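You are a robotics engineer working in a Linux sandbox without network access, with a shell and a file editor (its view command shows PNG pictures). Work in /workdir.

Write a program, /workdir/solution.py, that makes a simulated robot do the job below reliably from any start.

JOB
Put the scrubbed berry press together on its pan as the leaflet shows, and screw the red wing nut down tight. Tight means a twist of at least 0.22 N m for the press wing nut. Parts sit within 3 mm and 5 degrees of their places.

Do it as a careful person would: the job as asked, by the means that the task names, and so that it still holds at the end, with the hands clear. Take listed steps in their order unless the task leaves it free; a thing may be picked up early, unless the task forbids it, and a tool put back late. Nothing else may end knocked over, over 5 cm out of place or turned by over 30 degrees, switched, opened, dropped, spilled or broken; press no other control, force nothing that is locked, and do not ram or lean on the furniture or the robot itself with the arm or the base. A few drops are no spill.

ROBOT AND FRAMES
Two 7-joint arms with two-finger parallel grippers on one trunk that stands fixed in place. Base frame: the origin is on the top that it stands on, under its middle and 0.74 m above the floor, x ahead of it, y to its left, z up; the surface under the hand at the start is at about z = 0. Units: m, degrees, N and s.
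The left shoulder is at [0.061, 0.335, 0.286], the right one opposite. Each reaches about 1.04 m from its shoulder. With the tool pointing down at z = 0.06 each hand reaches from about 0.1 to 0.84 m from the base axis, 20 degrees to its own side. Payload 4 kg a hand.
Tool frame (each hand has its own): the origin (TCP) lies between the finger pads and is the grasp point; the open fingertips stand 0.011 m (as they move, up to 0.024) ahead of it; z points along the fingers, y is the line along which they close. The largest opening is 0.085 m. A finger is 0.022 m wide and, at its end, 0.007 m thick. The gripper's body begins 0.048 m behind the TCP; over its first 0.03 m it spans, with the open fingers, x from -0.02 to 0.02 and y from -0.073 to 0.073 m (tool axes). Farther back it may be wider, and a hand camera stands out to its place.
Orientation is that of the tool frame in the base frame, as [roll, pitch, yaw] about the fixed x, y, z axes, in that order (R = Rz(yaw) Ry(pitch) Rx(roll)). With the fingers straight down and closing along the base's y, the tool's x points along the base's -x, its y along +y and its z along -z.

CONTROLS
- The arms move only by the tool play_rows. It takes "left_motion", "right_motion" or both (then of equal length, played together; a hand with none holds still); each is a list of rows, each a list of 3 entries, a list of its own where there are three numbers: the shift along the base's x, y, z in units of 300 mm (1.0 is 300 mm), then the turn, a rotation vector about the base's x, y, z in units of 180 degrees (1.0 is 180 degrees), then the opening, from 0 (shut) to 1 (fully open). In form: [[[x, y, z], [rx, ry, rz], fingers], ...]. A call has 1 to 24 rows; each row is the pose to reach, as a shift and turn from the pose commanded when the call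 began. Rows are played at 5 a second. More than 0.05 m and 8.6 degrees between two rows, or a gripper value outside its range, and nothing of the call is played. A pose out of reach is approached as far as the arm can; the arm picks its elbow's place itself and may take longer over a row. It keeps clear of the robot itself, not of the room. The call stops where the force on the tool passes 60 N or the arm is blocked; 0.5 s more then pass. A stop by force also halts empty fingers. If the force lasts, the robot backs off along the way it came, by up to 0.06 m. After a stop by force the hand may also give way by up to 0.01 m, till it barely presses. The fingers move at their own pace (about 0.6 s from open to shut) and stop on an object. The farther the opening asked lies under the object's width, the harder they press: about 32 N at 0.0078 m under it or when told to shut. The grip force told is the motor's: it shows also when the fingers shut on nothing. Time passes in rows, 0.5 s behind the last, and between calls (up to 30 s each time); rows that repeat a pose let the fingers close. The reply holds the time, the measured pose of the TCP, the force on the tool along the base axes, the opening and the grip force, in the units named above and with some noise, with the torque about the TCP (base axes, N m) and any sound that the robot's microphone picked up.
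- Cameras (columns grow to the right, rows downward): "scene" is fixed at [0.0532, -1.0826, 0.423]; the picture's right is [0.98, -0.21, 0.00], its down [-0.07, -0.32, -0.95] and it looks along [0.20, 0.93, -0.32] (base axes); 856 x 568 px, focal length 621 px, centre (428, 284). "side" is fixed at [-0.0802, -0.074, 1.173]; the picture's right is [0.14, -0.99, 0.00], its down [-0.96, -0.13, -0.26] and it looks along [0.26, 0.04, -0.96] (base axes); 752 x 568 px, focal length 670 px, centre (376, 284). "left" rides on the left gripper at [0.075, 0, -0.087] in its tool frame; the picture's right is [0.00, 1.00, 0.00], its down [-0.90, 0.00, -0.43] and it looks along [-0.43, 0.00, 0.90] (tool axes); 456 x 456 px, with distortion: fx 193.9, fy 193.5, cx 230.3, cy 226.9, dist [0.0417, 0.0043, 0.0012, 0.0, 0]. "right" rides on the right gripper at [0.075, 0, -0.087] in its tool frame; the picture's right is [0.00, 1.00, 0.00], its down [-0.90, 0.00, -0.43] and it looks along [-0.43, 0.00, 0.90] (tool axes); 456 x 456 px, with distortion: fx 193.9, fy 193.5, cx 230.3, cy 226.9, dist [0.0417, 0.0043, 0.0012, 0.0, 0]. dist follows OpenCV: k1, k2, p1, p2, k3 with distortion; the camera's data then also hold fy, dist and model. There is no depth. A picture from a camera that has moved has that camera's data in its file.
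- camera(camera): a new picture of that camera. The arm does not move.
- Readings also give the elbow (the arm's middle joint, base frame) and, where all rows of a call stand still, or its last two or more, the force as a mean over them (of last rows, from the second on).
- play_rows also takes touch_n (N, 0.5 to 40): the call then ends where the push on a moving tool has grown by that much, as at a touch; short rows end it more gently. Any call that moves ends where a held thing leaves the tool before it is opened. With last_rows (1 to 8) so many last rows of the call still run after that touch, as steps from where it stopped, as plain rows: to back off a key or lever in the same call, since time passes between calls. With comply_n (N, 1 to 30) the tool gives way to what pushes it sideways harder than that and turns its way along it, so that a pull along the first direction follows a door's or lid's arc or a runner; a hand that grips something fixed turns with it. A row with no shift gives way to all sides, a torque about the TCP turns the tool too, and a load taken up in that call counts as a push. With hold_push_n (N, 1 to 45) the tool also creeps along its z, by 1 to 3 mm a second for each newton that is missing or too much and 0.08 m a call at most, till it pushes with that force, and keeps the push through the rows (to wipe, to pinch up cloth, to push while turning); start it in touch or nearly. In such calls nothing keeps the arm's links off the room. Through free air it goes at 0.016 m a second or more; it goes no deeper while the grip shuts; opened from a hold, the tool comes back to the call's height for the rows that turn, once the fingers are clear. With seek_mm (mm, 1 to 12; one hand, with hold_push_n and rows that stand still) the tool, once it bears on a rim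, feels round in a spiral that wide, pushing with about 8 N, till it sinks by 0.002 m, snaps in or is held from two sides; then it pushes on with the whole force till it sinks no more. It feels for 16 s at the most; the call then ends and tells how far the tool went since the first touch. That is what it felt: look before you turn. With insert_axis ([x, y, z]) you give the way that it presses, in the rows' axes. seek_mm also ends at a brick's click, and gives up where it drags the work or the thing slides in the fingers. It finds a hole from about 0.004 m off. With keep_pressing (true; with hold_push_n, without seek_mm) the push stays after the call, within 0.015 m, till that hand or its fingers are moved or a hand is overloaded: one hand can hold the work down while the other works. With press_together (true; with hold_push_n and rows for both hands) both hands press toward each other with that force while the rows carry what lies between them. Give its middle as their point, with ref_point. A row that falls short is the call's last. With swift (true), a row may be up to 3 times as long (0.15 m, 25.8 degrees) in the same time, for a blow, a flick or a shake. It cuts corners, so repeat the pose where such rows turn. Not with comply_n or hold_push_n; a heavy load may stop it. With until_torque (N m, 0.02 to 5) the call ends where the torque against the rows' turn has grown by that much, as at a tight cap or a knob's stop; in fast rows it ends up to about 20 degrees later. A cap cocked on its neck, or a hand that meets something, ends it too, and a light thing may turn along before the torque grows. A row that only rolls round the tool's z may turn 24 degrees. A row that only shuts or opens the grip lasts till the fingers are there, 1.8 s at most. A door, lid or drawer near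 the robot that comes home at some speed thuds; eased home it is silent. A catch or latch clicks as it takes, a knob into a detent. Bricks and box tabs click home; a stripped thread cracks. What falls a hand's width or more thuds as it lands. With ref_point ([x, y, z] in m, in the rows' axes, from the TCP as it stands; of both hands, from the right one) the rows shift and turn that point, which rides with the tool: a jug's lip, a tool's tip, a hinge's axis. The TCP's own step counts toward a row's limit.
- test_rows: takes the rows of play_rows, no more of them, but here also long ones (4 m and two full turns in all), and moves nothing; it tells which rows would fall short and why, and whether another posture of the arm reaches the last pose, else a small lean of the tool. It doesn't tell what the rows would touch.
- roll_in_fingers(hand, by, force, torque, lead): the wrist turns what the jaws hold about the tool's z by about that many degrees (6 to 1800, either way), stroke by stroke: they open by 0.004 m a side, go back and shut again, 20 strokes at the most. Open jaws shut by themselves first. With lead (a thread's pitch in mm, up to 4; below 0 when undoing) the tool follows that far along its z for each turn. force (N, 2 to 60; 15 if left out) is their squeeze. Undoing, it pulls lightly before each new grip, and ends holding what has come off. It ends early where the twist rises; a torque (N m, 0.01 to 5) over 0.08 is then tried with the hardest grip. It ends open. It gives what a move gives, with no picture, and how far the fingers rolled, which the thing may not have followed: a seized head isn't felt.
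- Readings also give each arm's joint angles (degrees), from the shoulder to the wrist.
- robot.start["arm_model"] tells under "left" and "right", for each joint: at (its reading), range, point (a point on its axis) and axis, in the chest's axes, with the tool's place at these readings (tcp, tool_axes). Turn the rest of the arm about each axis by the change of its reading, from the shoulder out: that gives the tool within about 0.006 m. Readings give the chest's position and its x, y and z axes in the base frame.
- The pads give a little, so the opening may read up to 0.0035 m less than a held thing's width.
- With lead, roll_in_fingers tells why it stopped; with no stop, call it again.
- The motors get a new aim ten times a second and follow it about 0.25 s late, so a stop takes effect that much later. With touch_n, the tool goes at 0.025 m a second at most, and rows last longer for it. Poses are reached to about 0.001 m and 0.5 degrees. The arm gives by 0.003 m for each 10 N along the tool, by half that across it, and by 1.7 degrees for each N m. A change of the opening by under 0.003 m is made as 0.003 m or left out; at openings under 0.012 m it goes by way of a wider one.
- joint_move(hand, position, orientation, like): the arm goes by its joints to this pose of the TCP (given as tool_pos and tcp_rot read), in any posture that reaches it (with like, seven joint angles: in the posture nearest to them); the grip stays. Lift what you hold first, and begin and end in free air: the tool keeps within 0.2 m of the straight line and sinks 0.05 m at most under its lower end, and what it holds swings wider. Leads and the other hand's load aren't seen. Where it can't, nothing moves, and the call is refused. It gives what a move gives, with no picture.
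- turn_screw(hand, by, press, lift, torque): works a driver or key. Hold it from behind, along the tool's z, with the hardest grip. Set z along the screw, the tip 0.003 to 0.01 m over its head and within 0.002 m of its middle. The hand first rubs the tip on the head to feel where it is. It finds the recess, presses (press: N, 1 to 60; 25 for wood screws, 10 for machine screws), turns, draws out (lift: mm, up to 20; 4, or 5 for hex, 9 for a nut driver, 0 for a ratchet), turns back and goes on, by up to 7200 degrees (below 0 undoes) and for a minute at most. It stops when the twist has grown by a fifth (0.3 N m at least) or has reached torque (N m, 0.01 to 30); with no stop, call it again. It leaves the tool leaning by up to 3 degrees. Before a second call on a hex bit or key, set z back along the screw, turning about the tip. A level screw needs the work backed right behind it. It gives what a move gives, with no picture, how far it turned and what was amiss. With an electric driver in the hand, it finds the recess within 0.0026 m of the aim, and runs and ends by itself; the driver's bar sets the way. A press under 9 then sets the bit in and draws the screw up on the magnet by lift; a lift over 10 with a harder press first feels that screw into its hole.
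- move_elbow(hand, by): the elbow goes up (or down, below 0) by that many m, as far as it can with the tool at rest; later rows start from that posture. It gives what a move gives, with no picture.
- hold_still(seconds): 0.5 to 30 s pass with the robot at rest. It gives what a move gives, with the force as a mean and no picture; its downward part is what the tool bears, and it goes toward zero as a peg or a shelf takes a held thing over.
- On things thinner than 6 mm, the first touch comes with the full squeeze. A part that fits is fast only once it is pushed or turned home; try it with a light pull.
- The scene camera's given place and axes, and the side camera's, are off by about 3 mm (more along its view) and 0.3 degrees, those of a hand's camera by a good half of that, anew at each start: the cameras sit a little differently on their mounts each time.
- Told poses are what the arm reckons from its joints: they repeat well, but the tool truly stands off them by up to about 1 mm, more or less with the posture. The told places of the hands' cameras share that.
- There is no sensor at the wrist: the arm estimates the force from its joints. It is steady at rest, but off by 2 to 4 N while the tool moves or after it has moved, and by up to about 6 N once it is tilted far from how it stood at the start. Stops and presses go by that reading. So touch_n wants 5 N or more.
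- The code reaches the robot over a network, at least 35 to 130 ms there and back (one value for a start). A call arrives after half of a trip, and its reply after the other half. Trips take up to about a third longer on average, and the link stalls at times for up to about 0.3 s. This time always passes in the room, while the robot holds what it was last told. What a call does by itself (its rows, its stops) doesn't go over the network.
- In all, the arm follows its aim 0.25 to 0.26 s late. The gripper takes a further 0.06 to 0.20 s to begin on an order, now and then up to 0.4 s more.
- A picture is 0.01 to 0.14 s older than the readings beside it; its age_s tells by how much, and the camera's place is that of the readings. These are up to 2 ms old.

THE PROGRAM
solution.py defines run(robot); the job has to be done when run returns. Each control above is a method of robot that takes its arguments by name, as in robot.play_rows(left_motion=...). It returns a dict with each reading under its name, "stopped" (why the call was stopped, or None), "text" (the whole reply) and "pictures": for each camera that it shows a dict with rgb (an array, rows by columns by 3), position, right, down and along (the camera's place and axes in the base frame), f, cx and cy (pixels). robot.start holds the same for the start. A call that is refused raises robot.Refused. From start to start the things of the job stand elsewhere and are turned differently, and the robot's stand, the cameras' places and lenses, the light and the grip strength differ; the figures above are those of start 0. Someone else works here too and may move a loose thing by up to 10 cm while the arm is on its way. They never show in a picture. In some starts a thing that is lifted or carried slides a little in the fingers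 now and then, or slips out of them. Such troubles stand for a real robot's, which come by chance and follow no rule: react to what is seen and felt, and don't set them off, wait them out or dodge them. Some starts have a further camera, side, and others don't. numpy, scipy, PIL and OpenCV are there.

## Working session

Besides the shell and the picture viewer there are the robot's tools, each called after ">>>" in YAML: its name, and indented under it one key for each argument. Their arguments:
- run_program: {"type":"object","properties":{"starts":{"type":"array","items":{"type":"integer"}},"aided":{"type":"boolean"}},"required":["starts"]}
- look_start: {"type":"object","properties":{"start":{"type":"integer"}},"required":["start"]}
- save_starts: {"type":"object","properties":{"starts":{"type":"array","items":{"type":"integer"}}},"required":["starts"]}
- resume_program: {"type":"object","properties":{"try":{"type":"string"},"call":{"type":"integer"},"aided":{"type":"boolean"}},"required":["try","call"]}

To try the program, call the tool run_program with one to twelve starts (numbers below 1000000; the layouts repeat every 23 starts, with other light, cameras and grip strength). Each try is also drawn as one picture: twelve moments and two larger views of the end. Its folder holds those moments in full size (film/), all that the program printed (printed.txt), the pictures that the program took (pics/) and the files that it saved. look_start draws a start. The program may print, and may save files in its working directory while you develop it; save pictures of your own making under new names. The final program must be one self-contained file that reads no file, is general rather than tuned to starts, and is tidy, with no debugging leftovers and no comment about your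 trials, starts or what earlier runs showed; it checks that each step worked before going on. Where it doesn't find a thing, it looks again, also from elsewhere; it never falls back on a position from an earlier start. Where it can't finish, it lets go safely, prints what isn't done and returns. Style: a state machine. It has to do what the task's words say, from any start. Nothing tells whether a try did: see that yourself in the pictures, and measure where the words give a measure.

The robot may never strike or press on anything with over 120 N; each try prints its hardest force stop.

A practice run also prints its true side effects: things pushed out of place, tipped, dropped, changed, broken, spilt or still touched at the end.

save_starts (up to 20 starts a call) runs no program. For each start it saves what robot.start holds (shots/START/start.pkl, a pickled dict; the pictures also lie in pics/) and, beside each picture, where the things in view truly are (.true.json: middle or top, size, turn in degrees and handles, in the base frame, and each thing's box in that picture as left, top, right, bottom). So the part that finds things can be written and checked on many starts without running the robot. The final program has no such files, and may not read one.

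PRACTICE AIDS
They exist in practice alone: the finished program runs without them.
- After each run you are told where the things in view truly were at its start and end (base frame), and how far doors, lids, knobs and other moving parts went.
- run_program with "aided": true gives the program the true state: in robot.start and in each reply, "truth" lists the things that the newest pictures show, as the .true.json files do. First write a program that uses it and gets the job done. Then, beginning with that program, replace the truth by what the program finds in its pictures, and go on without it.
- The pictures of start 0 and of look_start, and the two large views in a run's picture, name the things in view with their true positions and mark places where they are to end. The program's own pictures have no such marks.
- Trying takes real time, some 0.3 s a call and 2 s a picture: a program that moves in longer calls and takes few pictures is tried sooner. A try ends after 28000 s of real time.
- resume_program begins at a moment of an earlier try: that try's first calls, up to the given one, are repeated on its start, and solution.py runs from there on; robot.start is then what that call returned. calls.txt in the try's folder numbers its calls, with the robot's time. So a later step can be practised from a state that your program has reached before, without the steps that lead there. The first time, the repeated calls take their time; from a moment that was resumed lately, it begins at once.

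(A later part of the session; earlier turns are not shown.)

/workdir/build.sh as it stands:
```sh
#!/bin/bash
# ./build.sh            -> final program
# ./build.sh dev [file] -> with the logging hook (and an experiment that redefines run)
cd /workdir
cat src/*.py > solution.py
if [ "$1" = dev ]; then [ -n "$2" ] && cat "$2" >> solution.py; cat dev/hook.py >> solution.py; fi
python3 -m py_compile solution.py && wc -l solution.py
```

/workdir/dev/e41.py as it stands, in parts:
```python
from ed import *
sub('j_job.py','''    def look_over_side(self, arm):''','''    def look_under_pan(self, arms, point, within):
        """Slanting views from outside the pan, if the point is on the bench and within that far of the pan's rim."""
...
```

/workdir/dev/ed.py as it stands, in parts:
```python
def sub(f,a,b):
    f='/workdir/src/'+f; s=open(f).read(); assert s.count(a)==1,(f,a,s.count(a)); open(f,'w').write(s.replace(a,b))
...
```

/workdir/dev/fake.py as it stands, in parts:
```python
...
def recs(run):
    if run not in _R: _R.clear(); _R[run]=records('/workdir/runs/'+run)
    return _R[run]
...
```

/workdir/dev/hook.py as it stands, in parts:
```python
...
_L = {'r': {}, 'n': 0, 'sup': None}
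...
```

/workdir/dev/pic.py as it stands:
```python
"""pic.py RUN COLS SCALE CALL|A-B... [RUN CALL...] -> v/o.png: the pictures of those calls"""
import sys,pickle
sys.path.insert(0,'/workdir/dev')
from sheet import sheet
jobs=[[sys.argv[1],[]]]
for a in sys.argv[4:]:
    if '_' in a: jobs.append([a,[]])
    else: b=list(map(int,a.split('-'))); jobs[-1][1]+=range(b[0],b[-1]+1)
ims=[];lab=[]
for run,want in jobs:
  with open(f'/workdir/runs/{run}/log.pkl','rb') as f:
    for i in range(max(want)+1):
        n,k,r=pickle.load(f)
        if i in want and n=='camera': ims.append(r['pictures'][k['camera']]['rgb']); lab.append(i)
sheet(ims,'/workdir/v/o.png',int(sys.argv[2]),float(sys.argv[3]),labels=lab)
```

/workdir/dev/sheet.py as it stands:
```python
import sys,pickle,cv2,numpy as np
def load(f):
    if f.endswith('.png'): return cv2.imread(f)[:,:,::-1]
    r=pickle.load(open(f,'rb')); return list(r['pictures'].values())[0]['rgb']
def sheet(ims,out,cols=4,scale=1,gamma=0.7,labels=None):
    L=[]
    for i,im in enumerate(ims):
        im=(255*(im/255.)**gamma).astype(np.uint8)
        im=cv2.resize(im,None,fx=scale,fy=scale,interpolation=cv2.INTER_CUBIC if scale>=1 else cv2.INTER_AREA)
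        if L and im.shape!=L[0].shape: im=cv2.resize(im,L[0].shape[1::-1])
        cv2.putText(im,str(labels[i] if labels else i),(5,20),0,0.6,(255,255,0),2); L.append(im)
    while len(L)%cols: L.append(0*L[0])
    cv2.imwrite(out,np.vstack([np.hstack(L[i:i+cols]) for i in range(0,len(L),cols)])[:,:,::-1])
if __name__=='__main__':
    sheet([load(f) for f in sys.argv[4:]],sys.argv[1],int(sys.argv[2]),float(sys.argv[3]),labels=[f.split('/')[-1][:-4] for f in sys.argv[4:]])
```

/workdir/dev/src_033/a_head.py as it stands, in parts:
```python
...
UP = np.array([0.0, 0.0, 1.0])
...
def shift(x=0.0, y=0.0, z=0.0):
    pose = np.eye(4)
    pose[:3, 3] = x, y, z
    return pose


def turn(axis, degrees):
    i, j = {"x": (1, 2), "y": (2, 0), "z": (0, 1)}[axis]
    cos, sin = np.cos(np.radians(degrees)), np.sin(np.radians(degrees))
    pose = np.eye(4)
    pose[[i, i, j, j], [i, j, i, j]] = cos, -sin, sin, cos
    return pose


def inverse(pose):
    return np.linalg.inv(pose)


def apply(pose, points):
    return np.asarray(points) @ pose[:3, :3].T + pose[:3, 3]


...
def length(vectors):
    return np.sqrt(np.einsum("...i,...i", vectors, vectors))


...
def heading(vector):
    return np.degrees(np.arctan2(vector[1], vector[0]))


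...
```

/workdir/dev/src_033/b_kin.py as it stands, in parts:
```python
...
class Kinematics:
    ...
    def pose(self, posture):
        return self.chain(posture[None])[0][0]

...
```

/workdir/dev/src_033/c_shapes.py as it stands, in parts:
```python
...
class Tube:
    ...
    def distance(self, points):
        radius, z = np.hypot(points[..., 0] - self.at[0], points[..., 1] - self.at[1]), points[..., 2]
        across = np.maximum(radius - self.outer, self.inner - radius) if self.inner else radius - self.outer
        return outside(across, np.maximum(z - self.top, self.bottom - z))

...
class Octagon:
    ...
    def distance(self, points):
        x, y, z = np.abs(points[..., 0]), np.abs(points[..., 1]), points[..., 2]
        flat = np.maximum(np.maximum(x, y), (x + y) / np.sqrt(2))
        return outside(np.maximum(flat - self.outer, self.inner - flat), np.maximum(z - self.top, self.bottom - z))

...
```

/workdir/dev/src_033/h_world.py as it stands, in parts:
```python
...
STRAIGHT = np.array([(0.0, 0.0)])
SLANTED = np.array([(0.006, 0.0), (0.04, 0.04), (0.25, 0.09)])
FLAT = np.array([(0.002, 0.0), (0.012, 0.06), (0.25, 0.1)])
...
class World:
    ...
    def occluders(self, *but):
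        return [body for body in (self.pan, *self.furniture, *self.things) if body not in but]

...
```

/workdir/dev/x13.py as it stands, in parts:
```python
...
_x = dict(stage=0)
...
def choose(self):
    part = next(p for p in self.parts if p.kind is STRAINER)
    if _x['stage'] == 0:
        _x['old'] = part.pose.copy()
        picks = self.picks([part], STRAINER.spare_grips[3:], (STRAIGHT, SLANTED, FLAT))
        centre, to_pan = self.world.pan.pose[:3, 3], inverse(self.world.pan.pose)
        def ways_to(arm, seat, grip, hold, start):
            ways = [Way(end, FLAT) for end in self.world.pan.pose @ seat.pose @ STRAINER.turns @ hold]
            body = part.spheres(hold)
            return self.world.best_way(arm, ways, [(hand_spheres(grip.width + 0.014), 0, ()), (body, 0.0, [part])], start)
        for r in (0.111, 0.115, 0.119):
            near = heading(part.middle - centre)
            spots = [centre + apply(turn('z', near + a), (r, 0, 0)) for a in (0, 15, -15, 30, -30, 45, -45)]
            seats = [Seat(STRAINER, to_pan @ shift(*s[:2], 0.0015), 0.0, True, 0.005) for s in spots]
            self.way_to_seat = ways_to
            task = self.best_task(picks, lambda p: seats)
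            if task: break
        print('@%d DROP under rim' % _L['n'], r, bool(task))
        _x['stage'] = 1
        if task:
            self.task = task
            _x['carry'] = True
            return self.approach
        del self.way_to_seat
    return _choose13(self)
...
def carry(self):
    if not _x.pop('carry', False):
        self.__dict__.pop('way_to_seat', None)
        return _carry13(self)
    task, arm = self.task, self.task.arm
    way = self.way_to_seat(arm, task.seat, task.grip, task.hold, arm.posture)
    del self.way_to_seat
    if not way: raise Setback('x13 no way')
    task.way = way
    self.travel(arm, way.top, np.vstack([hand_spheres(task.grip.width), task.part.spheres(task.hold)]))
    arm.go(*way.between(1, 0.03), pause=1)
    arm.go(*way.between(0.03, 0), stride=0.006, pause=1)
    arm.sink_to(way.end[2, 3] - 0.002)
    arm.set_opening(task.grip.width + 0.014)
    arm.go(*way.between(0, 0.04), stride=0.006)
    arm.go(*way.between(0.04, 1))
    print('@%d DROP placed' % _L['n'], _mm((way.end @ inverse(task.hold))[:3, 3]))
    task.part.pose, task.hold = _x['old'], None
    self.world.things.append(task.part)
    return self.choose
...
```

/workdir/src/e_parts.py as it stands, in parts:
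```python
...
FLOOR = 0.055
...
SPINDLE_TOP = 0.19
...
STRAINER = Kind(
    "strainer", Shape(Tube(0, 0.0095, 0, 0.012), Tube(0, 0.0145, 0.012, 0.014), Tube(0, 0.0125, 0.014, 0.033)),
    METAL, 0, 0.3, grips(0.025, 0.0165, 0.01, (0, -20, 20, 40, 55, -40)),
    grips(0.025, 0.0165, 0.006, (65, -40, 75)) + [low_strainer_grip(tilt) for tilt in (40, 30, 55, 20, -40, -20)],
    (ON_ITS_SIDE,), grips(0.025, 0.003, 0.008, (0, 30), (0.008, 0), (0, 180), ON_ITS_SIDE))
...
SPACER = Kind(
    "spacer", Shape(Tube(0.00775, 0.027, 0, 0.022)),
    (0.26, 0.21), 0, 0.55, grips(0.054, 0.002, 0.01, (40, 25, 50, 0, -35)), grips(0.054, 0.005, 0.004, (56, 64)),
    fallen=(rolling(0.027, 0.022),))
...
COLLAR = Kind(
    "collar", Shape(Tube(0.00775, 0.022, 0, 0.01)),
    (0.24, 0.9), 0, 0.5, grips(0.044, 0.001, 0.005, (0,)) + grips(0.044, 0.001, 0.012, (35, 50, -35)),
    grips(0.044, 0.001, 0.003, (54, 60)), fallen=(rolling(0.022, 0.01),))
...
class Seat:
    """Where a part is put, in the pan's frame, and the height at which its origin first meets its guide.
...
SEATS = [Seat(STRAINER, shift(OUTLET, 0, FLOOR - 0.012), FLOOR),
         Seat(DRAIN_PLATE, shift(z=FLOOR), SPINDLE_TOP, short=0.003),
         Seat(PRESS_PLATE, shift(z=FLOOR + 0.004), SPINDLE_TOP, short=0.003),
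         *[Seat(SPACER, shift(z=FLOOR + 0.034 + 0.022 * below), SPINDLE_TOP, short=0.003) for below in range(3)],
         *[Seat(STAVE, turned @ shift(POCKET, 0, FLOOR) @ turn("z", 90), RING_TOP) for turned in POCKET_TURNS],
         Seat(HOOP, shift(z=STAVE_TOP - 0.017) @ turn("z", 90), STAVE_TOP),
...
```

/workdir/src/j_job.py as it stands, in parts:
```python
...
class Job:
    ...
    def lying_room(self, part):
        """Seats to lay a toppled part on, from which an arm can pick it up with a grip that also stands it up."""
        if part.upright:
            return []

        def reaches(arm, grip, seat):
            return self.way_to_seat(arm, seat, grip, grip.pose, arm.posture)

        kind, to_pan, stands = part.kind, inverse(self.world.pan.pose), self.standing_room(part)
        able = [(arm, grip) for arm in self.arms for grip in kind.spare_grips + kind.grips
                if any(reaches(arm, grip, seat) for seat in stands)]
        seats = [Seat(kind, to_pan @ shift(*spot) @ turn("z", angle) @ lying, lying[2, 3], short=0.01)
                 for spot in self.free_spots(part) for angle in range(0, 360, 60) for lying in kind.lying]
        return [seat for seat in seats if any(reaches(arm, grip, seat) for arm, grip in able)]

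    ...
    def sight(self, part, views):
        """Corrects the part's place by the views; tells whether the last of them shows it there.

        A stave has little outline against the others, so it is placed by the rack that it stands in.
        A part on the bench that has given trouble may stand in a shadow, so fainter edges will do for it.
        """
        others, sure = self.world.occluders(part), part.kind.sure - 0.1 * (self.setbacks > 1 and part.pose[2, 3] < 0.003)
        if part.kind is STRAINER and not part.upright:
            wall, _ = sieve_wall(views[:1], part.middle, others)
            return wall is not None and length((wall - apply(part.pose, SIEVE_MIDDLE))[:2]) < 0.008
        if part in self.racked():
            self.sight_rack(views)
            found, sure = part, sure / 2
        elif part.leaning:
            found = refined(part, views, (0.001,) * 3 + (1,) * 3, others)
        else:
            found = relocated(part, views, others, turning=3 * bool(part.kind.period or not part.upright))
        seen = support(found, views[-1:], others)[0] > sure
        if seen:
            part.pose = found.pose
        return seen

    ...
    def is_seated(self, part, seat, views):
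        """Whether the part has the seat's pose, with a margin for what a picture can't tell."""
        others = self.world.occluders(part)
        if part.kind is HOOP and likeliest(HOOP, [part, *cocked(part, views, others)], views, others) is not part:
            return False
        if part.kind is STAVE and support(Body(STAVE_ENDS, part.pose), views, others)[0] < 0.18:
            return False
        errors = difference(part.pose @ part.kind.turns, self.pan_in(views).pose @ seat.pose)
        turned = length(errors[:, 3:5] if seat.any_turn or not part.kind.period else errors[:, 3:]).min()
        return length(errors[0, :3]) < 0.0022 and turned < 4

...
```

```bash
cd /workdir/dev; cat > e42.py <<'EOF'
from ed import *
sub('j_job.py','''        others, sure = self.world.occluders(part), part.kind.sure - 0.1 * (self.setbacks > 1 and part.pose[2, 3] < 0.003)
''','''        others = self.world.occluders(part)
        sure = part.kind.sure - 0.1 * (self.setbacks > 1 and part.pose[2, 3] < 0.003)
''')
s=open('x13.py').read()
s=s.replace('''    part = next(p for p in self.parts if p.kind is STRAINER)
    if _x['stage'] == 0:
        _x['old'] = part.pose.copy()
        picks = self.picks([part], STRAINER.spare_grips[3:], (STRAIGHT, SLANTED, FLAT))
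''','''    if _x['stage'] == 0:
        k = int(abs(self.readings.robot.start['left_tool_pos'][0] * 1e4)) % 5
        kind = [STRAINER, STRAINER, COLLAR, SPACER, STRAINER][k]
        part = next(p for p in self.parts if p.kind is kind)
        if kind is not STRAINER: SEATS[0] = Seat(kind, shift(z=FLOOR), SPINDLE_TOP, short=0.003)
        if kind is SPACER:
            for p in self.parts:
                if p.kind is SPACER and p is not part: p.seat = SEATS[3]
        picks = self.picks([part], STRAINER.spare_grips[3:] if kind is STRAINER else kind.spare_grips, (STRAIGHT, SLANTED, FLAT))
''')
s=s.replace("for r in (0.111, 0.115, 0.119):","for r in (0.1, 0.105, 0.111, 0.115, 0.119, 0.125, 0.13):")
s=s.replace("seats = [Seat(STRAINER, to_pan","seats = [Seat(kind, to_pan").replace("'@%d DROP under rim' % _L['n'], r,","'@%d DROP under rim' % _L['n'], kind.name, r,")
s=s.replace('''    task.part.pose, task.hold = _x['old'], None
''','''    at = (way.end @ inverse(task.hold))[:3, 3] * [1, 1, 0]
    out = heading(at - self.world.pan.pose[:3, 3])
    olds = [shift(*(at + apply(turn('z', out + a), (0.085, 0, 0)))) for a in range(-60, 61, 15)]
    task.part.pose, task.hold = min(olds, key=lambda o: -min(b.distance(o[None, :3, 3] + 0.02 * UP)[0] for b in self.world.occluders())), None
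''')
open('x13.py','w').write(s)
EOF
python3 e42.py; cd ..; ./build.sh dev dev/x13.py; cd dev; python3 - <<'EOF'
import pickle,glob
for s in range(23):
    st=pickle.load(open(f'/workdir/shots/{s}/start.pkl','rb')); print(s,int(abs(st['left_tool_pos'][0]*1e4))%5,end=' | ')
EOF
```

```text
2375 solution.py
0 1 | 1 2 | 2 4 | 3 4 | 4 0 | 5 0 | 6 1 | 7 2 | 8 3 | 9 3 | 10 4 | 11 1 | 12 4 | 13 2 | 14 1 | 15 2 | 16 1 | 17 2 | 18 1 | 19 4 | 20 1 | 21 0 | 22 1 | 
```

>>> run_program:
  starts: [4,12,20,2,16,1,13,9]
  aided: true

```text
start 4: the program ran to its end; ended at 507 s after 255 calls; force stops 0; side effects: none; picture: runs/036_start4/film.png
truly, at the start (base frame, m): outlet strainer middle [0.279, -0.146, 0.018], turned 86.0 degrees; drain plate middle [0.117, -0.125, 0.01], turned 106.0 degrees; wooden press plate middle [0.377, -0.184, 0.015], turned -141.0 degrees; spacer block middle [0.473, 0.007, 0.011], turned 174.0 degrees; spacer block middle [0.095, 0.064, 0.011], turned 90.0 degrees; spacer block middle [0.652, -0.042, 0.011], turned -65.0 degrees; thrust collar middle [0.276, -0.002, 0.005], turned 159.0 degrees; oak stave middle [0.351, 0.402, 0.054], turned -122.0 degrees; oak stave middle [0.39, 0.377, 0.054], turned -122.0 degrees; oak stave middle [0.429, 0.353, 0.054], turned -122.0 degrees; oak stave middle [0.468, 0.328, 0.054], turned -122.0 degrees; oak stave middle [0.316, 0.346, 0.054], turned -122.0 degrees; oak stave middle [0.355, 0.322, 0.054], turned -122.0 degrees; oak stave middle [0.394, 0.297, 0.054], turned -122.0 degrees; oak stave middle [0.433, 0.273, 0.054], turned -122.0 degrees; basket hoop middle [0.202, 0.58, 0.022], turned -35.0 degrees
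truly, at the end (base frame, m): outlet strainer middle [0.225, 0.175, 0.061], turned -124.0 degrees; drain plate middle [0.117, -0.125, 0.01], turned 106.0 degrees; wooden press plate middle [0.377, -0.184, 0.015], turned -141.0 degrees; spacer block middle [0.473, 0.007, 0.011], turned 174.0 degrees; spacer block middle [0.095, 0.064, 0.011], turned 90.0 degrees; spacer block middle [0.652, -0.042, 0.011], turned -65.0 degrees; thrust collar middle [0.276, -0.002, 0.005], turned 159.0 degrees; oak stave middle [0.351, 0.402, 0.054], turned -122.0 degrees; oak stave middle [0.39, 0.377, 0.054], turned -122.0 degrees; oak stave middle [0.429, 0.353, 0.054], turned -122.0 degrees; oak stave middle [0.468, 0.328, 0.054], turned -122.0 degrees; oak stave middle [0.316, 0.346, 0.054], turned -122.0 degrees; oak stave middle [0.355, 0.322, 0.054], turned -122.0 degrees; oak stave middle [0.394, 0.297, 0.054], turned -122.0 degrees; oak stave middle [0.433, 0.273, 0.054], turned -122.0 degrees; basket hoop middle [0.202, 0.58, 0.022], turned -35.0 degrees

start 12: the program ran to its end; ended at 1097 s after 540 calls; force stops 0; side effects: none; picture: runs/036_start12/film.png
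truly, at the start (base frame, m): outlet strainer middle [0.17, -0.156, 0.018], turned -106.0 degrees; drain plate middle [0.341, -0.305, 0.01], turned 123.0 degrees; wooden press plate middle [0.245, -0.466, 0.015], turned 77.0 degrees; spacer block middle [0.441, -0.115, 0.011], turned 179.0 degrees; spacer block middle [0.1, -0.043, 0.011], turned 57.0 degrees; spacer block middle [0.219, -0.307, 0.011], turned -22.0 degrees; thrust collar middle [0.521, -0.474, 0.005], turned 132.0 degrees; oak stave middle [0.263, 0.222, 0.054], turned -117.0 degrees; oak stave middle [0.304, 0.201, 0.054], turned -117.0 degrees; oak stave middle [0.345, 0.18, 0.054], turned -117.0 degrees; oak stave middle [0.386, 0.16, 0.054], turned -117.0 degrees; oak stave middle [0.233, 0.163, 0.054], turned -117.0 degrees; oak stave middle [0.274, 0.142, 0.054], turned -117.0 degrees; oak stave middle [0.315, 0.121, 0.054], turned -117.0 degrees; oak stave middle [0.356, 0.101, 0.054], turned -117.0 degrees; basket hoop middle [0.271, 0.424, 0.022], turned 56.0 degrees
truly, at the end (base frame, m): outlet strainer middle [0.309, -0.125, 0.018], turned -152.0 degrees; drain plate middle [0.341, -0.305, 0.01], turned 123.0 degrees; wooden press plate middle [0.245, -0.466, 0.015], turned 77.0 degrees; spacer block middle [0.441, -0.115, 0.011], turned 179.0 degrees; spacer block middle [0.1, -0.043, 0.011], turned 57.0 degrees; spacer block middle [0.219, -0.307, 0.011], turned -22.0 degrees; thrust collar middle [0.521, -0.474, 0.005], turned 132.0 degrees; oak stave middle [0.263, 0.222, 0.054], turned -117.0 degrees; oak stave middle [0.304, 0.201, 0.054], turned -117.0 degrees; oak stave middle [0.345, 0.18, 0.054], turned -117.0 degrees; oak stave middle [0.386, 0.16, 0.054], turned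 -117.0 degrees; oak stave middle [0.233, 0.163, 0.054], turned -117.0 degrees; oak stave middle [0.274, 0.142, 0.054], turned -117.0 degrees; oak stave middle [0.315, 0.121, 0.054], turned -117.0 degrees; oak stave middle [0.356, 0.101, 0.054], turned -117.0 degrees; basket hoop middle [0.271, 0.424, 0.022], turned 56.0 degrees

start 20: the program ran to its end; ended at 1133 s after 554 calls; force stops 0; side effects: none; picture: runs/036_start20/film.png
truly, at the start (base frame, m): outlet strainer middle [0.256, -0.198, 0.018], turned 45.0 degrees; drain plate middle [0.149, -0.038, 0.01], turned -16.0 degrees; wooden press plate middle [0.162, -0.182, 0.015], turned -162.0 degrees; spacer block middle [0.28, -0.032, 0.011], turned 119.0 degrees; spacer block middle [0.427, -0.004, 0.011], turned 65.0 degrees; spacer block middle [0.387, -0.215, 0.011], turned 126.0 degrees; thrust collar middle [0.53, -0.123, 0.005], turned 131.0 degrees; oak stave middle [0.272, 0.402, 0.054], turned -94.0 degrees; oak stave middle [0.317, 0.399, 0.054], turned -94.0 degrees; oak stave middle [0.363, 0.396, 0.054], turned -94.0 degrees; oak stave middle [0.409, 0.392, 0.054], turned -94.0 degrees; oak stave middle [0.267, 0.336, 0.054], turned -94.0 degrees; oak stave middle [0.313, 0.333, 0.054], turned -94.0 degrees; oak stave middle [0.359, 0.33, 0.054], turned -94.0 degrees; oak stave middle [0.405, 0.327, 0.054], turned -94.0 degrees; basket hoop middle [0.418, 0.62, 0.022], turned -35.0 degrees
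truly, at the end (base frame, m): outlet strainer middle [0.374, 0.094, 0.018], turned 30.0 degrees; drain plate middle [0.149, -0.038, 0.01], turned -16.0 degrees; wooden press plate middle [0.081, -0.163, 0.015], turned -162.0 degrees; spacer block middle [0.28, -0.032, 0.011], turned 119.0 degrees; spacer block middle [0.427, -0.004, 0.011], turned 65.0 degrees; spacer block middle [0.387, -0.215, 0.011], turned 126.0 degrees; thrust collar middle [0.53, -0.123, 0.005], turned 131.0 degrees; oak stave middle [0.217, 0.418, 0.054], turned -79.0 degrees; oak stave middle [0.262, 0.427, 0.054], turned -79.0 degrees; oak stave middle [0.321, 0.413, 0.051], turned -80.0 degrees; oak stave middle [0.353, 0.445, 0.054], turned -79.0 degrees; oak stave middle [0.23, 0.353, 0.054], turned -79.0 degrees; oak stave middle [0.276, 0.361, 0.054], turned -79.0 degrees; oak stave middle [0.32, 0.37, 0.054], turned -79.0 degrees; oak stave middle [0.37, 0.381, 0.054], turned -79.0 degrees; basket hoop middle [0.418, 0.62, 0.022], turned -35.0 degrees

start 2: the program ran to its end; ended at 469 s after 215 calls; force stops 0; side effects: none; picture: runs/036_start2/film.png
truly, at the start (base frame, m): outlet strainer middle [0.128, 0.281, 0.018], turned 106.0 degrees; drain plate middle [0.203, -0.095, 0.01], turned -122.0 degrees; wooden press plate middle [0.3, -0.234, 0.015], turned -75.0 degrees; spacer block middle [0.142, 0.027, 0.011], turned -55.0 degrees; spacer block middle [0.321, -0.111, 0.011], turned -97.0 degrees; spacer block middle [0.337, 0.007, 0.011], turned -22.0 degrees; thrust collar middle [0.13, -0.217, 0.005], turned 25.0 degrees; oak stave middle [0.312, 0.389, 0.054], turned -89.0 degrees; oak stave middle [0.358, 0.389, 0.054], turned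 -89.0 degrees; oak stave middle [0.403, 0.39, 0.054], turned -89.0 degrees; oak stave middle [0.449, 0.391, 0.054], turned -89.0 degrees; oak stave middle [0.312, 0.323, 0.054], turned -89.0 degrees; oak stave middle [0.358, 0.323, 0.054], turned -89.0 degrees; oak stave middle [0.404, 0.324, 0.054], turned -89.0 degrees; oak stave middle [0.45, 0.325, 0.054], turned -89.0 degrees; basket hoop middle [0.345, 0.598, 0.022], turned 132.0 degrees
truly, at the end (base frame, m): outlet strainer middle [0.224, 0.175, 0.061], turned -30.0 degrees; drain plate middle [0.203, -0.095, 0.01], turned -122.0 degrees; wooden press plate middle [0.3, -0.234, 0.015], turned -75.0 degrees; spacer block middle [0.142, 0.027, 0.011], turned -55.0 degrees; spacer block middle [0.321, -0.111, 0.011], turned -97.0 degrees; spacer block middle [0.337, 0.007, 0.011], turned -22.0 degrees; thrust collar middle [0.13, -0.217, 0.005], turned 25.0 degrees; oak stave middle [0.312, 0.389, 0.054], turned -89.0 degrees; oak stave middle [0.358, 0.389, 0.054], turned -89.0 degrees; oak stave middle [0.403, 0.39, 0.054], turned -89.0 degrees; oak stave middle [0.449, 0.391, 0.054], turned -89.0 degrees; oak stave middle [0.312, 0.323, 0.054], turned -89.0 degrees; oak stave middle [0.358, 0.323, 0.054], turned -89.0 degrees; oak stave middle [0.404, 0.324, 0.054], turned -89.0 degrees; oak stave middle [0.45, 0.325, 0.054], turned -89.0 degrees; basket hoop middle [0.345, 0.598, 0.022], turned 132.0 degrees

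start 16: the program ran to its end; ended at 1193 s after 557 calls; force stops 0; side effects: none; picture: runs/036_start16/film.png
truly, at the start (base frame, m): outlet strainer middle [0.199, -0.389, 0.018], turned -59.0 degrees; drain plate middle [0.29, -0.287, 0.01], turned -130.0 degrees; wooden press plate middle [0.323, -0.484, 0.015], turned -106.0 degrees; spacer block middle [0.167, -0.035, 0.011], turned 117.0 degrees; spacer block middle [0.494, -0.276, 0.011], turned 50.0 degrees; spacer block middle [0.113, -0.124, 0.011], turned 123.0 degrees; thrust collar middle [0.459, -0.188, 0.005], turned -48.0 degrees; oak stave middle [0.184, 0.231, 0.054], turned -90.0 degrees; oak stave middle [0.23, 0.231, 0.054], turned -90.0 degrees; oak stave middle [0.276, 0.231, 0.054], turned -90.0 degrees; oak stave middle [0.322, 0.231, 0.054], turned -90.0 degrees; oak stave middle [0.183, 0.165, 0.054], turned -90.0 degrees; oak stave middle [0.229, 0.165, 0.054], turned -90.0 degrees; oak stave middle [0.275, 0.165, 0.054], turned -90.0 degrees; oak stave middle [0.321, 0.165, 0.054], turned -90.0 degrees; basket hoop middle [0.251, 0.387, 0.022], turned -177.0 degrees
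truly, at the end (base frame, m): outlet strainer middle [0.361, -0.114, 0.018], turned -149.0 degrees; drain plate middle [0.29, -0.287, 0.01], turned -130.0 degrees; wooden press plate middle [0.323, -0.484, 0.015], turned -106.0 degrees; spacer block middle [0.167, -0.035, 0.011], turned 117.0 degrees; spacer block middle [0.494, -0.276, 0.011], turned 50.0 degrees; spacer block middle [0.113, -0.124, 0.011], turned 123.0 degrees; thrust collar middle [0.459, -0.188, 0.005], turned -48.0 degrees; oak stave middle [0.184, 0.231, 0.054], turned -90.0 degrees; oak stave middle [0.23, 0.231, 0.054], turned -90.0 degrees; oak stave middle [0.276, 0.231, 0.054], turned -90.0 degrees; oak stave middle [0.322, 0.231, 0.054], turned -90.0 degrees; oak stave middle [0.183, 0.165, 0.054], turned -90.0 degrees; oak stave middle [0.229, 0.165, 0.054], turned -90.0 degrees; oak stave middle [0.275, 0.165, 0.054], turned -90.0 degrees; oak stave middle [0.321, 0.165, 0.054], turned -90.0 degrees; basket hoop middle [0.251, 0.387, 0.022], turned -177.0 degrees

start 1: the program ran to its end; ended at 229 s after 103 calls; force stops 0; side effects: none; picture: runs/036_start1/film.png
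truly, at the start (base frame, m): outlet strainer middle [0.199, -0.27, 0.018], turned 151.0 degrees; drain plate middle [0.257, -0.413, 0.01], turned -34.0 degrees; wooden press plate middle [0.227, -0.573, 0.015], turned -120.0 degrees; spacer block middle [0.497, -0.352, 0.011], turned 105.0 degrees; spacer block middle [0.441, -0.19, 0.011], turned -91.0 degrees; spacer block middle [0.332, -0.292, 0.011], turned 60.0 degrees; thrust collar middle [0.581, -0.35, 0.005], turned -69.0 degrees; oak stave middle [0.124, 0.108, 0.054], turned -91.0 degrees; oak stave middle [0.17, 0.107, 0.054], turned -91.0 degrees; oak stave middle [0.216, 0.107, 0.054], turned -91.0 degrees; oak stave middle [0.262, 0.106, 0.054], turned -91.0 degrees; oak stave middle [0.123, 0.042, 0.054], turned -91.0 degrees; oak stave middle [0.169, 0.041, 0.054], turned -91.0 degrees; oak stave middle [0.215, 0.041, 0.054], turned -91.0 degrees; oak stave middle [0.261, 0.04, 0.054], turned -91.0 degrees; basket hoop middle [0.367, 0.343, 0.022], turned -69.0 degrees
truly, at the end (base frame, m): outlet strainer middle [0.199, -0.27, 0.018], turned 151.0 degrees; drain plate middle [0.257, -0.413, 0.01], turned -34.0 degrees; wooden press plate middle [0.227, -0.573, 0.015], turned -120.0 degrees; spacer block middle [0.497, -0.352, 0.011], turned 105.0 degrees; spacer block middle [0.441, -0.19, 0.011], turned -91.0 degrees; spacer block middle [0.332, -0.292, 0.011], turned 60.0 degrees; thrust collar middle [0.315, -0.125, 0.06], turned -11.0 degrees; oak stave middle [0.124, 0.108, 0.054], turned -91.0 degrees; oak stave middle [0.17, 0.107, 0.054], turned -91.0 degrees; oak stave middle [0.216, 0.107, 0.054], turned -91.0 degrees; oak stave middle [0.262, 0.106, 0.054], turned -91.0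 degrees; oak stave middle [0.123, 0.042, 0.054], turned -91.0 degrees; oak stave middle [0.169, 0.041, 0.054], turned -91.0 degrees; oak stave middle [0.215, 0.041, 0.054], turned -91.0 degrees; oak stave middle [0.261, 0.04, 0.054], turned -91.0 degrees; basket hoop middle [0.367, 0.343, 0.022], turned -69.0 degrees

start 13: the program ran to its end; ended at 170 s after 70 calls; force stops 0; side effects: none; picture: runs/036_start13/film.png
truly, at the start (base frame, m): outlet strainer middle [0.306, -0.182, 0.018], turned 107.0 degrees; drain plate middle [0.112, -0.042, 0.01], turned 174.0 degrees; wooden press plate middle [0.45, -0.373, 0.015], turned 157.0 degrees; spacer block middle [0.444, -0.016, 0.011], turned -30.0 degrees; spacer block middle [0.365, -0.251, 0.011], turned 69.0 degrees; spacer block middle [0.535, -0.183, 0.011], turned -177.0 degrees; thrust collar middle [0.459, -0.172, 0.005], turned -4.0 degrees; oak stave middle [0.222, 0.337, 0.054], turned -99.0 degrees; oak stave middle [0.267, 0.33, 0.054], turned -99.0 degrees; oak stave middle [0.312, 0.322, 0.054], turned -99.0 degrees; oak stave middle [0.358, 0.315, 0.054], turned -99.0 degrees; oak stave middle [0.211, 0.272, 0.054], turned -99.0 degrees; oak stave middle [0.257, 0.265, 0.054], turned -99.0 degrees; oak stave middle [0.302, 0.257, 0.054], turned -99.0 degrees; oak stave middle [0.347, 0.25, 0.054], turned -99.0 degrees; basket hoop middle [0.254, 0.488, 0.022], turned -21.0 degrees
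truly, at the end (base frame, m): outlet strainer middle [0.306, -0.182, 0.018], turned 107.0 degrees; drain plate middle [0.112, -0.042, 0.01], turned 174.0 degrees; wooden press plate middle [0.45, -0.373, 0.015], turned 157.0 degrees; spacer block middle [0.444, -0.016, 0.011], turned -30.0 degrees; spacer block middle [0.365, -0.251, 0.011], turned 69.0 degrees; spacer block middle [0.535, -0.183, 0.011], turned -177.0 degrees; thrust collar middle [0.314, 0.075, 0.06], turned 41.0 degrees; oak stave middle [0.222, 0.337, 0.054], turned -99.0 degrees; oak stave middle [0.267, 0.33, 0.054], turned -99.0 degrees; oak stave middle [0.312, 0.322, 0.054], turned -99.0 degrees; oak stave middle [0.358, 0.315, 0.054], turned -99.0 degrees; oak stave middle [0.211, 0.272, 0.054], turned -99.0 degrees; oak stave middle [0.257, 0.265, 0.054], turned -99.0 degrees; oak stave middle [0.302, 0.257, 0.054], turned -99.0 degrees; oak stave middle [0.347, 0.25, 0.054], turned -99.0 degrees; basket hoop middle [0.254, 0.488, 0.022], turned -21.0 degrees

start 9: the program ran to its end; ended at 273 s after 126 calls; force stops 0; side effects: none; picture: runs/036_start9/film.png
truly, at the start (base frame, m): outlet strainer middle [0.295, -0.41, 0.018], turned 120.0 degrees; drain plate middle [0.278, -0.276, 0.01], turned -35.0 degrees; wooden press plate middle [0.589, -0.309, 0.015], turned 123.0 degrees; spacer block middle [0.471, -0.489, 0.011], turned -54.0 degrees; spacer block middle [0.139, -0.196, 0.011], turned -97.0 degrees; spacer block middle [0.304, -0.603, 0.011], turned 104.0 degrees; thrust collar middle [0.433, -0.209, 0.005], turned 96.0 degrees; oak stave middle [0.166, 0.128, 0.054], turned -73.0 degrees; oak stave middle [0.21, 0.141, 0.054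], turned -73.0 degrees; oak stave middle [0.254, 0.155, 0.054], turned -73.0 degrees; oak stave middle [0.298, 0.168, 0.054], turned -73.0 degrees; oak stave middle [0.185, 0.065, 0.054], turned -73.0 degrees; oak stave middle [0.229, 0.078, 0.054], turned -73.0 degrees; oak stave middle [0.273, 0.091, 0.054], turned -73.0 degrees; oak stave middle [0.317, 0.105, 0.054], turned -73.0 degrees; basket hoop middle [0.363, 0.316, 0.022], turned 29.0 degrees
truly, at the end (base frame, m): outlet strainer middle [0.295, -0.41, 0.018], turned 120.0 degrees; drain plate middle [0.278, -0.276, 0.01], turned -35.0 degrees; wooden press plate middle [0.589, -0.309, 0.015], turned 123.0 degrees; spacer block middle [0.315, -0.075, 0.066], turned 21.0 degrees; spacer block middle [0.139, -0.196, 0.011], turned -97.0 degrees; spacer block middle [0.304, -0.603, 0.011], turned 104.0 degrees; thrust collar middle [0.433, -0.209, 0.005], turned 96.0 degrees; oak stave middle [0.166, 0.128, 0.054], turned -73.0 degrees; oak stave middle [0.21, 0.141, 0.054], turned -73.0 degrees; oak stave middle [0.254, 0.155, 0.054], turned -73.0 degrees; oak stave middle [0.298, 0.168, 0.054], turned -73.0 degrees; oak stave middle [0.185, 0.065, 0.054], turned -73.0 degrees; oak stave middle [0.229, 0.078, 0.054], turned -73.0 degrees; oak stave middle [0.273, 0.091, 0.054], turned -73.0 degrees; oak stave middle [0.317, 0.105, 0.054], turned -73.0 degrees; basket hoop middle [0.363, 0.316, 0.022], turned 29.0 degrees
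```

```bash
cd /workdir; for s in 4 12 20 2 16 1 13 9; do echo == $s; grep -E 'CHOOSE|DROP|Setback| search |Not done|put together|sight .*False' runs/036_start$s/printed.txt | cut -c1-130 | uniq -c | head -14; done
```

```text
== 4
      1 @37 DROP under rim strainer 0.1 True
      1 @37 CHOOSE strainer ASIDE right grip 11 course 0.0 tilt 0 to tilt 0 cost 1.2 [279.3, -145.8] cpu 44
      1 @57 DROP placed [377.3, 96.8, 1.5]
      1 @57 CHOOSE strainer 0 right grip 0 course 0.0 tilt 0 to tilt 0 cost 0.6 [368.0, 12.3] cpu 47
      1 @60 sight strainer False [-0.0, 46.0] [0.0, 0.0]
      1 Setback in approach: the strainer is not where it was
      3 Setback in search: the strainer was not found
      1 @199 search strainer [377.1, 96.8, 16.5] tilt 0 err [0.1, -0.2, -1.5] tilt 0
      1 @199 CHOOSE strainer ASIDE right grip 11 course 0.002 tilt 0 to tilt 0 cost 1.2 [377.1, 96.8] cpu 65
      1 @226 CHOOSE strainer 0 right grip 1 course 0.0 tilt 0 to tilt 0 cost 1.1 [219.1, -264.4] cpu 68
      1 The press is put together. Its wing nut is down and took 0.00 N m.
== 12
      1 @37 DROP under rim strainer 0.1 True
      1 @37 CHOOSE strainer ASIDE right grip 11 course 0.0 tilt 0 to tilt 0 cost 1.4 [170.1, -156.7] cpu 43
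      1 @57 DROP placed [309.7, -125.0, 1.5]
      1 @57 CHOOSE strainer 0 right grip 0 course 0.0 tilt 0 to tilt 0 cost 0.9 [348.8, -200.4] cpu 46
      1 @60 sight strainer False [0.01, 46.0] [0.0, 0.0]
      1 Setback in approach: the strainer is not where it was
     13 Setback in search: the strainer was not found
      1 Not done. Not in place: 1 x strainer.
== 20
      1 @35 DROP under rim strainer 0.1 True
      1 @35 CHOOSE strainer ASIDE right grip 11 course 0.0 tilt 0 to tilt 0 cost 1.1 [256.1, -198.8] cpu 44
      1 @55 DROP placed [373.9, 93.6, 1.5]
      1 @55 CHOOSE strainer 0 right grip 0 course 0.0 tilt 0 to tilt 0 cost 0.7 [339.4, 15.9] cpu 47
      1 @58 sight strainer False [0.0, 41.0] [0.0, 0.0]
      1 Setback in approach: the strainer is not where it was
     13 Setback in search: the strainer was not found
      1 Not done. Not in place: 1 x strainer.
== 2
      1 @39 DROP under rim strainer 0.115 True
      1 @39 CHOOSE strainer ASIDE right grip 14 course 0.006 tilt 0 to tilt 0 cost 1.3 [127.4, 282.3] cpu 50
      1 @61 DROP placed [204.0, 145.1, 1.5]
      1 @61 CHOOSE strainer 0 right grip 0 course 0.0 tilt 0 to tilt 0 cost 0.6 [119.0, 144.6] cpu 53
      1 @64 sight strainer False [0.0, 39.0] [0.0, 0.0]
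      1 Setback in approach: the strainer is not where it was
      1 Setback in search: the strainer was not found
      1 @129 search strainer [201.3, 144.9, 16.5] tilt 0 err [0.3, 0.9, -1.5] tilt 0
      1 @129 CHOOSE strainer ASIDE right grip 6 course 0.002 tilt 0 to tilt 0 cost 2.0 [201.3, 144.9] cpu 68
      1 Setback in approach: the arm took another posture
      1 @156 search strainer [201.5, 144.6, 16.5] tilt 0 err [0.5, 0.6, -1.5] tilt 0
      1 @156 CHOOSE strainer ASIDE right grip 10 course 0.002 tilt 0 to tilt 0 cost 1.6 [201.5, 144.6] cpu 81
      1 @185 CHOOSE strainer 0 right grip 2 course 0.0 tilt 0 to tilt 0 cost 0.5 [580.0, -264.0] cpu 84
      1 The press is put together. Its wing nut is down and took 0.00 N m.
== 16
      1 @37 DROP under rim strainer 0.1 True
      1 @37 CHOOSE strainer ASIDE right grip 11 course 0.0 tilt 0 to tilt 0 cost 0.9 [199.3, -391.0] cpu 40
      1 @58 DROP placed [361.1, -114.6, 1.5]
      1 @58 CHOOSE strainer 0 right grip 0 course 0.0 tilt 0 to tilt 0 cost 0.8 [357.3, -199.5] cpu 44
      1 @61 sight strainer False [0.01, 46.0] [0.0, 0.0]
      1 Setback in approach: the strainer is not where it was
     13 Setback in search: the strainer was not found
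      1 Not done. Not in place: 1 x strainer.
== 1
      1 @38 DROP under rim collar 0.13 True
      1 @38 CHOOSE collar ASIDE right grip 4 course 0.0 tilt 0 to tilt 0 cost 0.8 [580.6, -350.5] cpu 43
      1 @58 DROP placed [389.0, -232.3, 1.5]
      1 @58 CHOOSE collar 0 right grip 1 course 0.0 tilt 0 to tilt 0 cost 0.5 [417.7, -312.3] cpu 45
      1 @61 sight collar False [0.01, 83.0] [0.0, 0.0]
      1 Setback in approach: the collar is not where it was
      1 @70 search collar [388.2, -231.8, 5.0] tilt 0 err [0.2, -0.8, 0.0] tilt 0
      1 @70 CHOOSE collar 0 right grip 2 course 0.006 tilt 0 to tilt 0 cost 1.5 [388.2, -231.8] cpu 51
      1 The press is put together. Its wing nut is down and took 0.00 N m.
== 13
      1 @38 DROP under rim collar 0.13 False
      1 @38 CHOOSE collar 0 right grip 1 course 0.0 tilt 0 to tilt 0 cost 0.7 [459.1, -171.9] cpu 47
      1 The press is put together. Its wing nut is down and took 0.00 N m.
== 9
      1 @36 DROP under rim spacer 0.1 True
      1 @36 CHOOSE spacer ASIDE right grip 5 course 0.0 tilt 0 to tilt 0 cost 0.8 [471.5, -488.5] cpu 36
      1 @55 DROP placed [350.3, -168.1, 1.5]
      1 @55 CHOOSE spacer 0 right grip 1 course 0.0 tilt 0 to tilt 0 cost 0.9 [358.8, -252.6] cpu 38
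      1 @58 sight spacer False [0.07, 100.0] [0.0, 0.0]
      1 Setback in approach: the spacer is not where it was
      1 @67 search spacer [350.2, -167.2, 11.0] tilt 0 err [1.2, 0.8, 0.0] tilt 0
      1 @67 CHOOSE spacer ASIDE right grip 5 course 0.002 tilt 0 to tilt 0 cost 1.5 [350.2, -167.2] cpu 49
      1 @93 CHOOSE spacer 0 right grip 0 course 0.0 tilt 0 to tilt 0 cost 0.5 [500.0, -475.3] cpu 51
      1 The press is put together. Its wing nut is down and took 0.00 N m.
```

```bash
cd /workdir/dev; cat > t106.py <<'EOF'
from fake import *
for run in sys.argv[1:]:
    R=recs(run); last={}; print(run)
    for i,(n,kw,r) in enumerate(R):
        if not isinstance(r,dict): continue
        if 'left_tool_pos' in r: rd=r
        T=r.get('truth') or []
        for name in ('oak stave','wooden press plate','basket hoop'):
            C=np.array([t['centre'] for t in T if t['name']==name])
            if not len(C): continue
            if name not in last: last[name]=(C,i); continue
            d=length(C[:,None]-last[name][0]).min(1)
            if d.max()>.003 and (name!='oak stave' or len(last[name][0])==8): print('  ',name,'moved by',np.round(d*1e3).tolist(),'between',last[name][1],i)
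            if name!='oak stave' or len(C)==8: last[name]=(C,i)
EOF
python3 t106.py 036_start20 035_start20 | cut -c1-150 | head -30
```

```text
036_start20
   wooden press plate moved by [58.0] between 41 42
   wooden press plate moved by [24.0] between 43 44
   oak stave moved by [1.0, 6.0, 0.0, 0.0, 1.0, 0.0, 0.0, 0.0] between 265 266
   oak stave moved by [57.0, 27.0, 43.0, 50.0, 41.0, 28.0, 29.0, 17.0] between 267 268
   oak stave moved by [0.0, 0.0, 27.0, 0.0, 0.0, 0.0, 1.0, 7.0] between 268 269
   oak stave moved by [0.0, 0.0, 7.0, 1.0, 0.0, 1.0, 1.0, 6.0] between 270 271
   oak stave moved by [0.0, 0.0, 1.0, 0.0, 4.0, 0.0, 0.0, 1.0] between 456 457
   oak stave moved by [0.0, 0.0, 0.0, 0.0, 4.0, 0.0, 0.0, 0.0] between 458 459
035_start20
   oak stave moved by [8.0, 1.0, 0.0, 0.0, 1.0, 0.0, 0.0, 0.0] between 217 218
   oak stave moved by [6.0, 1.0, 0.0, 0.0, 1.0, 0.0, 0.0, 0.0] between 219 220
   oak stave moved by [64.0, 21.0, 18.0, 14.0, 70.0, 28.0, 26.0, 24.0] between 221 222
   oak stave moved by [3.0, 1.0, 2.0, 2.0, 4.0, 4.0, 0.0, 2.0] between 222 223
```

```bash
cd /workdir; grep -E '^   #(3[89]|4[0-5]|26[2-9]|27[01]) ' runs/036_start20/printed.txt | cut -c1-260; echo; grep -E '^   #(21[4-9]|22[0-3]) ' runs/035_start20/printed.txt | cut -c1-260; python3 dev/pic.py 036_start20 4 0.8 263 265 267 269 271 273 2>&1 | tail -2
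```

```text
   #38 123.8s(262) joint r 0 {'like': [-32, 30, -82, 108, -10, 92, -5]} [0.1483, -0.1566, 0.339] [-139.5, 24.0, 56.9] F [-0.7, -2.5, 0.2] T [0.1, -0.01, -0.37] w 0.0851 0.1 q [-32, 29, -81, 108, -11, 92, -4]   
   #39 130.4s(268) joint r 0 {'like': [-55, 43, -76, 106, -9, 85, 112]} [0.2697, -0.2119, 0.31] [-179.5, -55.0, 134.6] F [-1.4, -2.2, -2.6] T [0.46, 0.12, -0.44] w 0.0851 0.1 q [-55, 44, -77, 106, -8, 85, 111]   
   #40 132.2s(270) play_ r 6  [0.2696, -0.2122, 0.1346] [179.9, -55.1, 135.2] F [-1.3, -3.0, 0.3] T [0.27, -0.04, -0.44] w 0.0851 0.1 q [-47, 61, -61, 116, 7, 63, 117]   
   #41 camera {'camera': 'right'} 
   #42 136.7s(275) play_ r 15 {'touch_n': 7.0} [0.27, -0.2119, 0.0694] [179.8, -55.2, 135.3] F [-1.6, -1.1, 1.3] T [0.01, -0.22, -0.28] w 0.0413 0.0 q [-44, 69, -55, 115, 13, 57, 119]   
   #43 camera {'camera': 'right'} 
   #44 139.7s(278) play_ r 11 {'touch_n': 7.0} [0.2693, -0.2114, 0.0253] [179.8, -55.2, 135.3] F [-0.9, -2.3, -0.1] T [0.15, -0.01, -0.49] w 0.0413 0.1 q [-42, 74, -50, 114, 16, 53, 121]   
   #45 camera {'camera': 'right'} 
   #262 567.2s(755) joint l 0 {'like': [-8, -12, 2, 84, 5, 59, -104]} [0.4941, 0.4349, 0.5923] [131.2, 6.3, 111.1] F [1.0, -1.2, 1.3] T [0.06, 0.27, 0.26] w 0.0851 0.1 q [-11, -12, 1, 84, 4, 59, -103]   
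   #263 569.3s(757) joint l 0 {'like': [0, -30, 0, 55, 0, 55, -104]} [0.2872, 0.3289, 0.9881] [79.9, 13.9, 87.5] F [3.2, -2.2, 0.7] T [0.09, 0.06, 0.15] w 0.0851 0.1 q [-1, -30, 0, 55, -1, 55, -103]   
   #264 572.4s(760) joint r 0 {'like': [23, 4, 0, 45, 1, 61, 1]} [0.5695, -0.1128, 0.807] [175.8, -69.8, 26.8] F [-1.2, -1.4, 0.8] T [-0.25, -0.18, 0.07] w 0.0851 0.1 q [20, 4, -4, 45, 2, 62, 0]   
   #265 574.7s(762) joint r 0 {'like': [46, 37, 0, 35, 1, 68, -4]} [0.5853, 0.2111, 0.4776] [-178.1, -39.7, 41.4] F [-0.1, -2.0, 0.6] T [0.15, 0.03, 0.08] w 0.0851 0.1 q [46, 38, -1, 34, 2, 68, -4]   
   #266 577.0s(765) joint r 0 {'like': [69, 71, 0, 25, 2, 74, -9]} [0.3379, 0.3883, 0.1064] [-178.5, -11.5, 60.0] F [-0.5, 0.1, 23.8] T [0.67, 0.84, 0.08] w 0.0845 0.1 q [68, 70, -3, 24, 4, 74, -10]   
   #267 camera {'camera': 'right'} 
   #268 579.8s(770) joint r 0 {'like': [78, 65, -18, 19, 2, 53, -11]} [0.1319, 0.57, 0.2874] [-152.0, -37.6, 59.3] F [0.5, -1.5, -0.5] T [0.23, 0.18, -0.23] w 0.0851 0.1 q [78, 65, -17, 18, 1, 54, -10]   
   #269 581.8s(773) joint r 0 {'like': [66, 73, 0, 21, 1, 76, -6]} [0.381, 0.3681, 0.0775] [-179.4, -9.7, 59.9] F [0.6, -2.1, -0.4] T [0.23, 0.07, 0.02] w 0.0855 0.0 q [65, 73, -1, 21, 2, 76, -6]   
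   #270 camera {'camera': 'right'} 
   #271 585.0s(779) joint r 0 {'like': [43, 39, -1, 32, 1, 69, -6]} [0.6103, 0.1947, 0.4763] [-176.2, -39.7, 36.9] F [-0.3, -0.7, 0.4] T [-0.04, -0.12, -0.1] w 0.0851 0.1 q [44, 39, 0, 32, 1, 69, -6]   

   #214 466.2s(582) joint l 0 {'like': [-9, -9, 1, 81, 5, 60, -104]} [0.5126, 0.4376, 0.5999] [131.1, 5.7, 111.2] F [1.6, -1.9, -0.2] T [0.29, 0.09, 0.44] w 0.0851 0.1 q [-13, -9, -2, 80, 4, 60, -103]   
   #215 468.9s(584) joint l 0 {'like': [0, -30, 0, 55, 0, 55, -104]} [0.2885, 0.3287, 0.9878] [79.9, 13.8, 87.7] F [2.8, -2.0, 1.5] T [0.02, 0.06, 0.31] w 0.0851 0.1 q [-1, -30, 0, 55, -2, 55, -103]   
   #216 471.4s(586) joint r 0 {'like': [24, 4, 0, 44, 0, 62, -34]} [0.5673, -0.1033, 0.8091] [-123.4, -51.6, -38.9] F [1.4, -2.1, 3.0] T [-0.32, 0.17, 0.16] w 0.0851 0.0 q [21, 4, -4, 44, 1, 62, -34]   
   #217 474.5s(588) joint r 0 {'like': [49, 38, 0, 33, 1, 69, -24]} [0.5652, 0.235, 0.4796] [-162.9, -36.8, 19.4] F [0.4, -1.8, 0.4] T [0.09, 0.05, 0.01] w 0.0851 0.1 q [48, 38, 0, 33, 2, 69, -24]   
   #218 476.8s(591) joint r 0 {'like': [73, 73, 0, 22, 2, 76, -14]} [0.2919, 0.4102, 0.1065] [-178.4, -11.8, 59.7] F [1.0, 4.0, 22.4] T [0.63, 0.89, -0.23] w 0.0848 0.2 q [72, 71, -4, 21, 5, 76, -14]   
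   #219 camera {'camera': 'right'} 
   #220 480.9s(597) joint r 0 {'like': [72, 64, -3, 32, 22, 59, 32]} [0.3874, 0.4317, 0.1754] [150.2, -9.1, 114.0] F [0.2, -2.5, 0.7] T [0.24, 0.11, 0.05] w 0.0851 0.0 q [72, 64, -1, 31, 21, 60, 32]   
   #221 482.7s(599) joint r 0 {'like': [62, 67, 2, 32, 2, 72, 20]} [0.4341, 0.3184, 0.0962] [172.7, -7.3, 82.4] F [-0.6, -3.3, 0.7] T [0.36, 0.16, -0.02] w 0.0851 0.0 q [62, 67, 0, 32, 4, 72, 19]   
   #222 483.8s(601) joint r 0 {'like': [65, 68, 0, 32, -4, 71, 26]} [0.3495, 0.3625, 0.0814] [-180.0, -9.8, 89.8] F [1.9, -2.5, 0.7] T [0.28, 0.19, 0.09] w 0.0851 0.1 q [65, 69, -1, 31, -4, 72, 25]   
   #223 camera {'camera': 'right'} 
```

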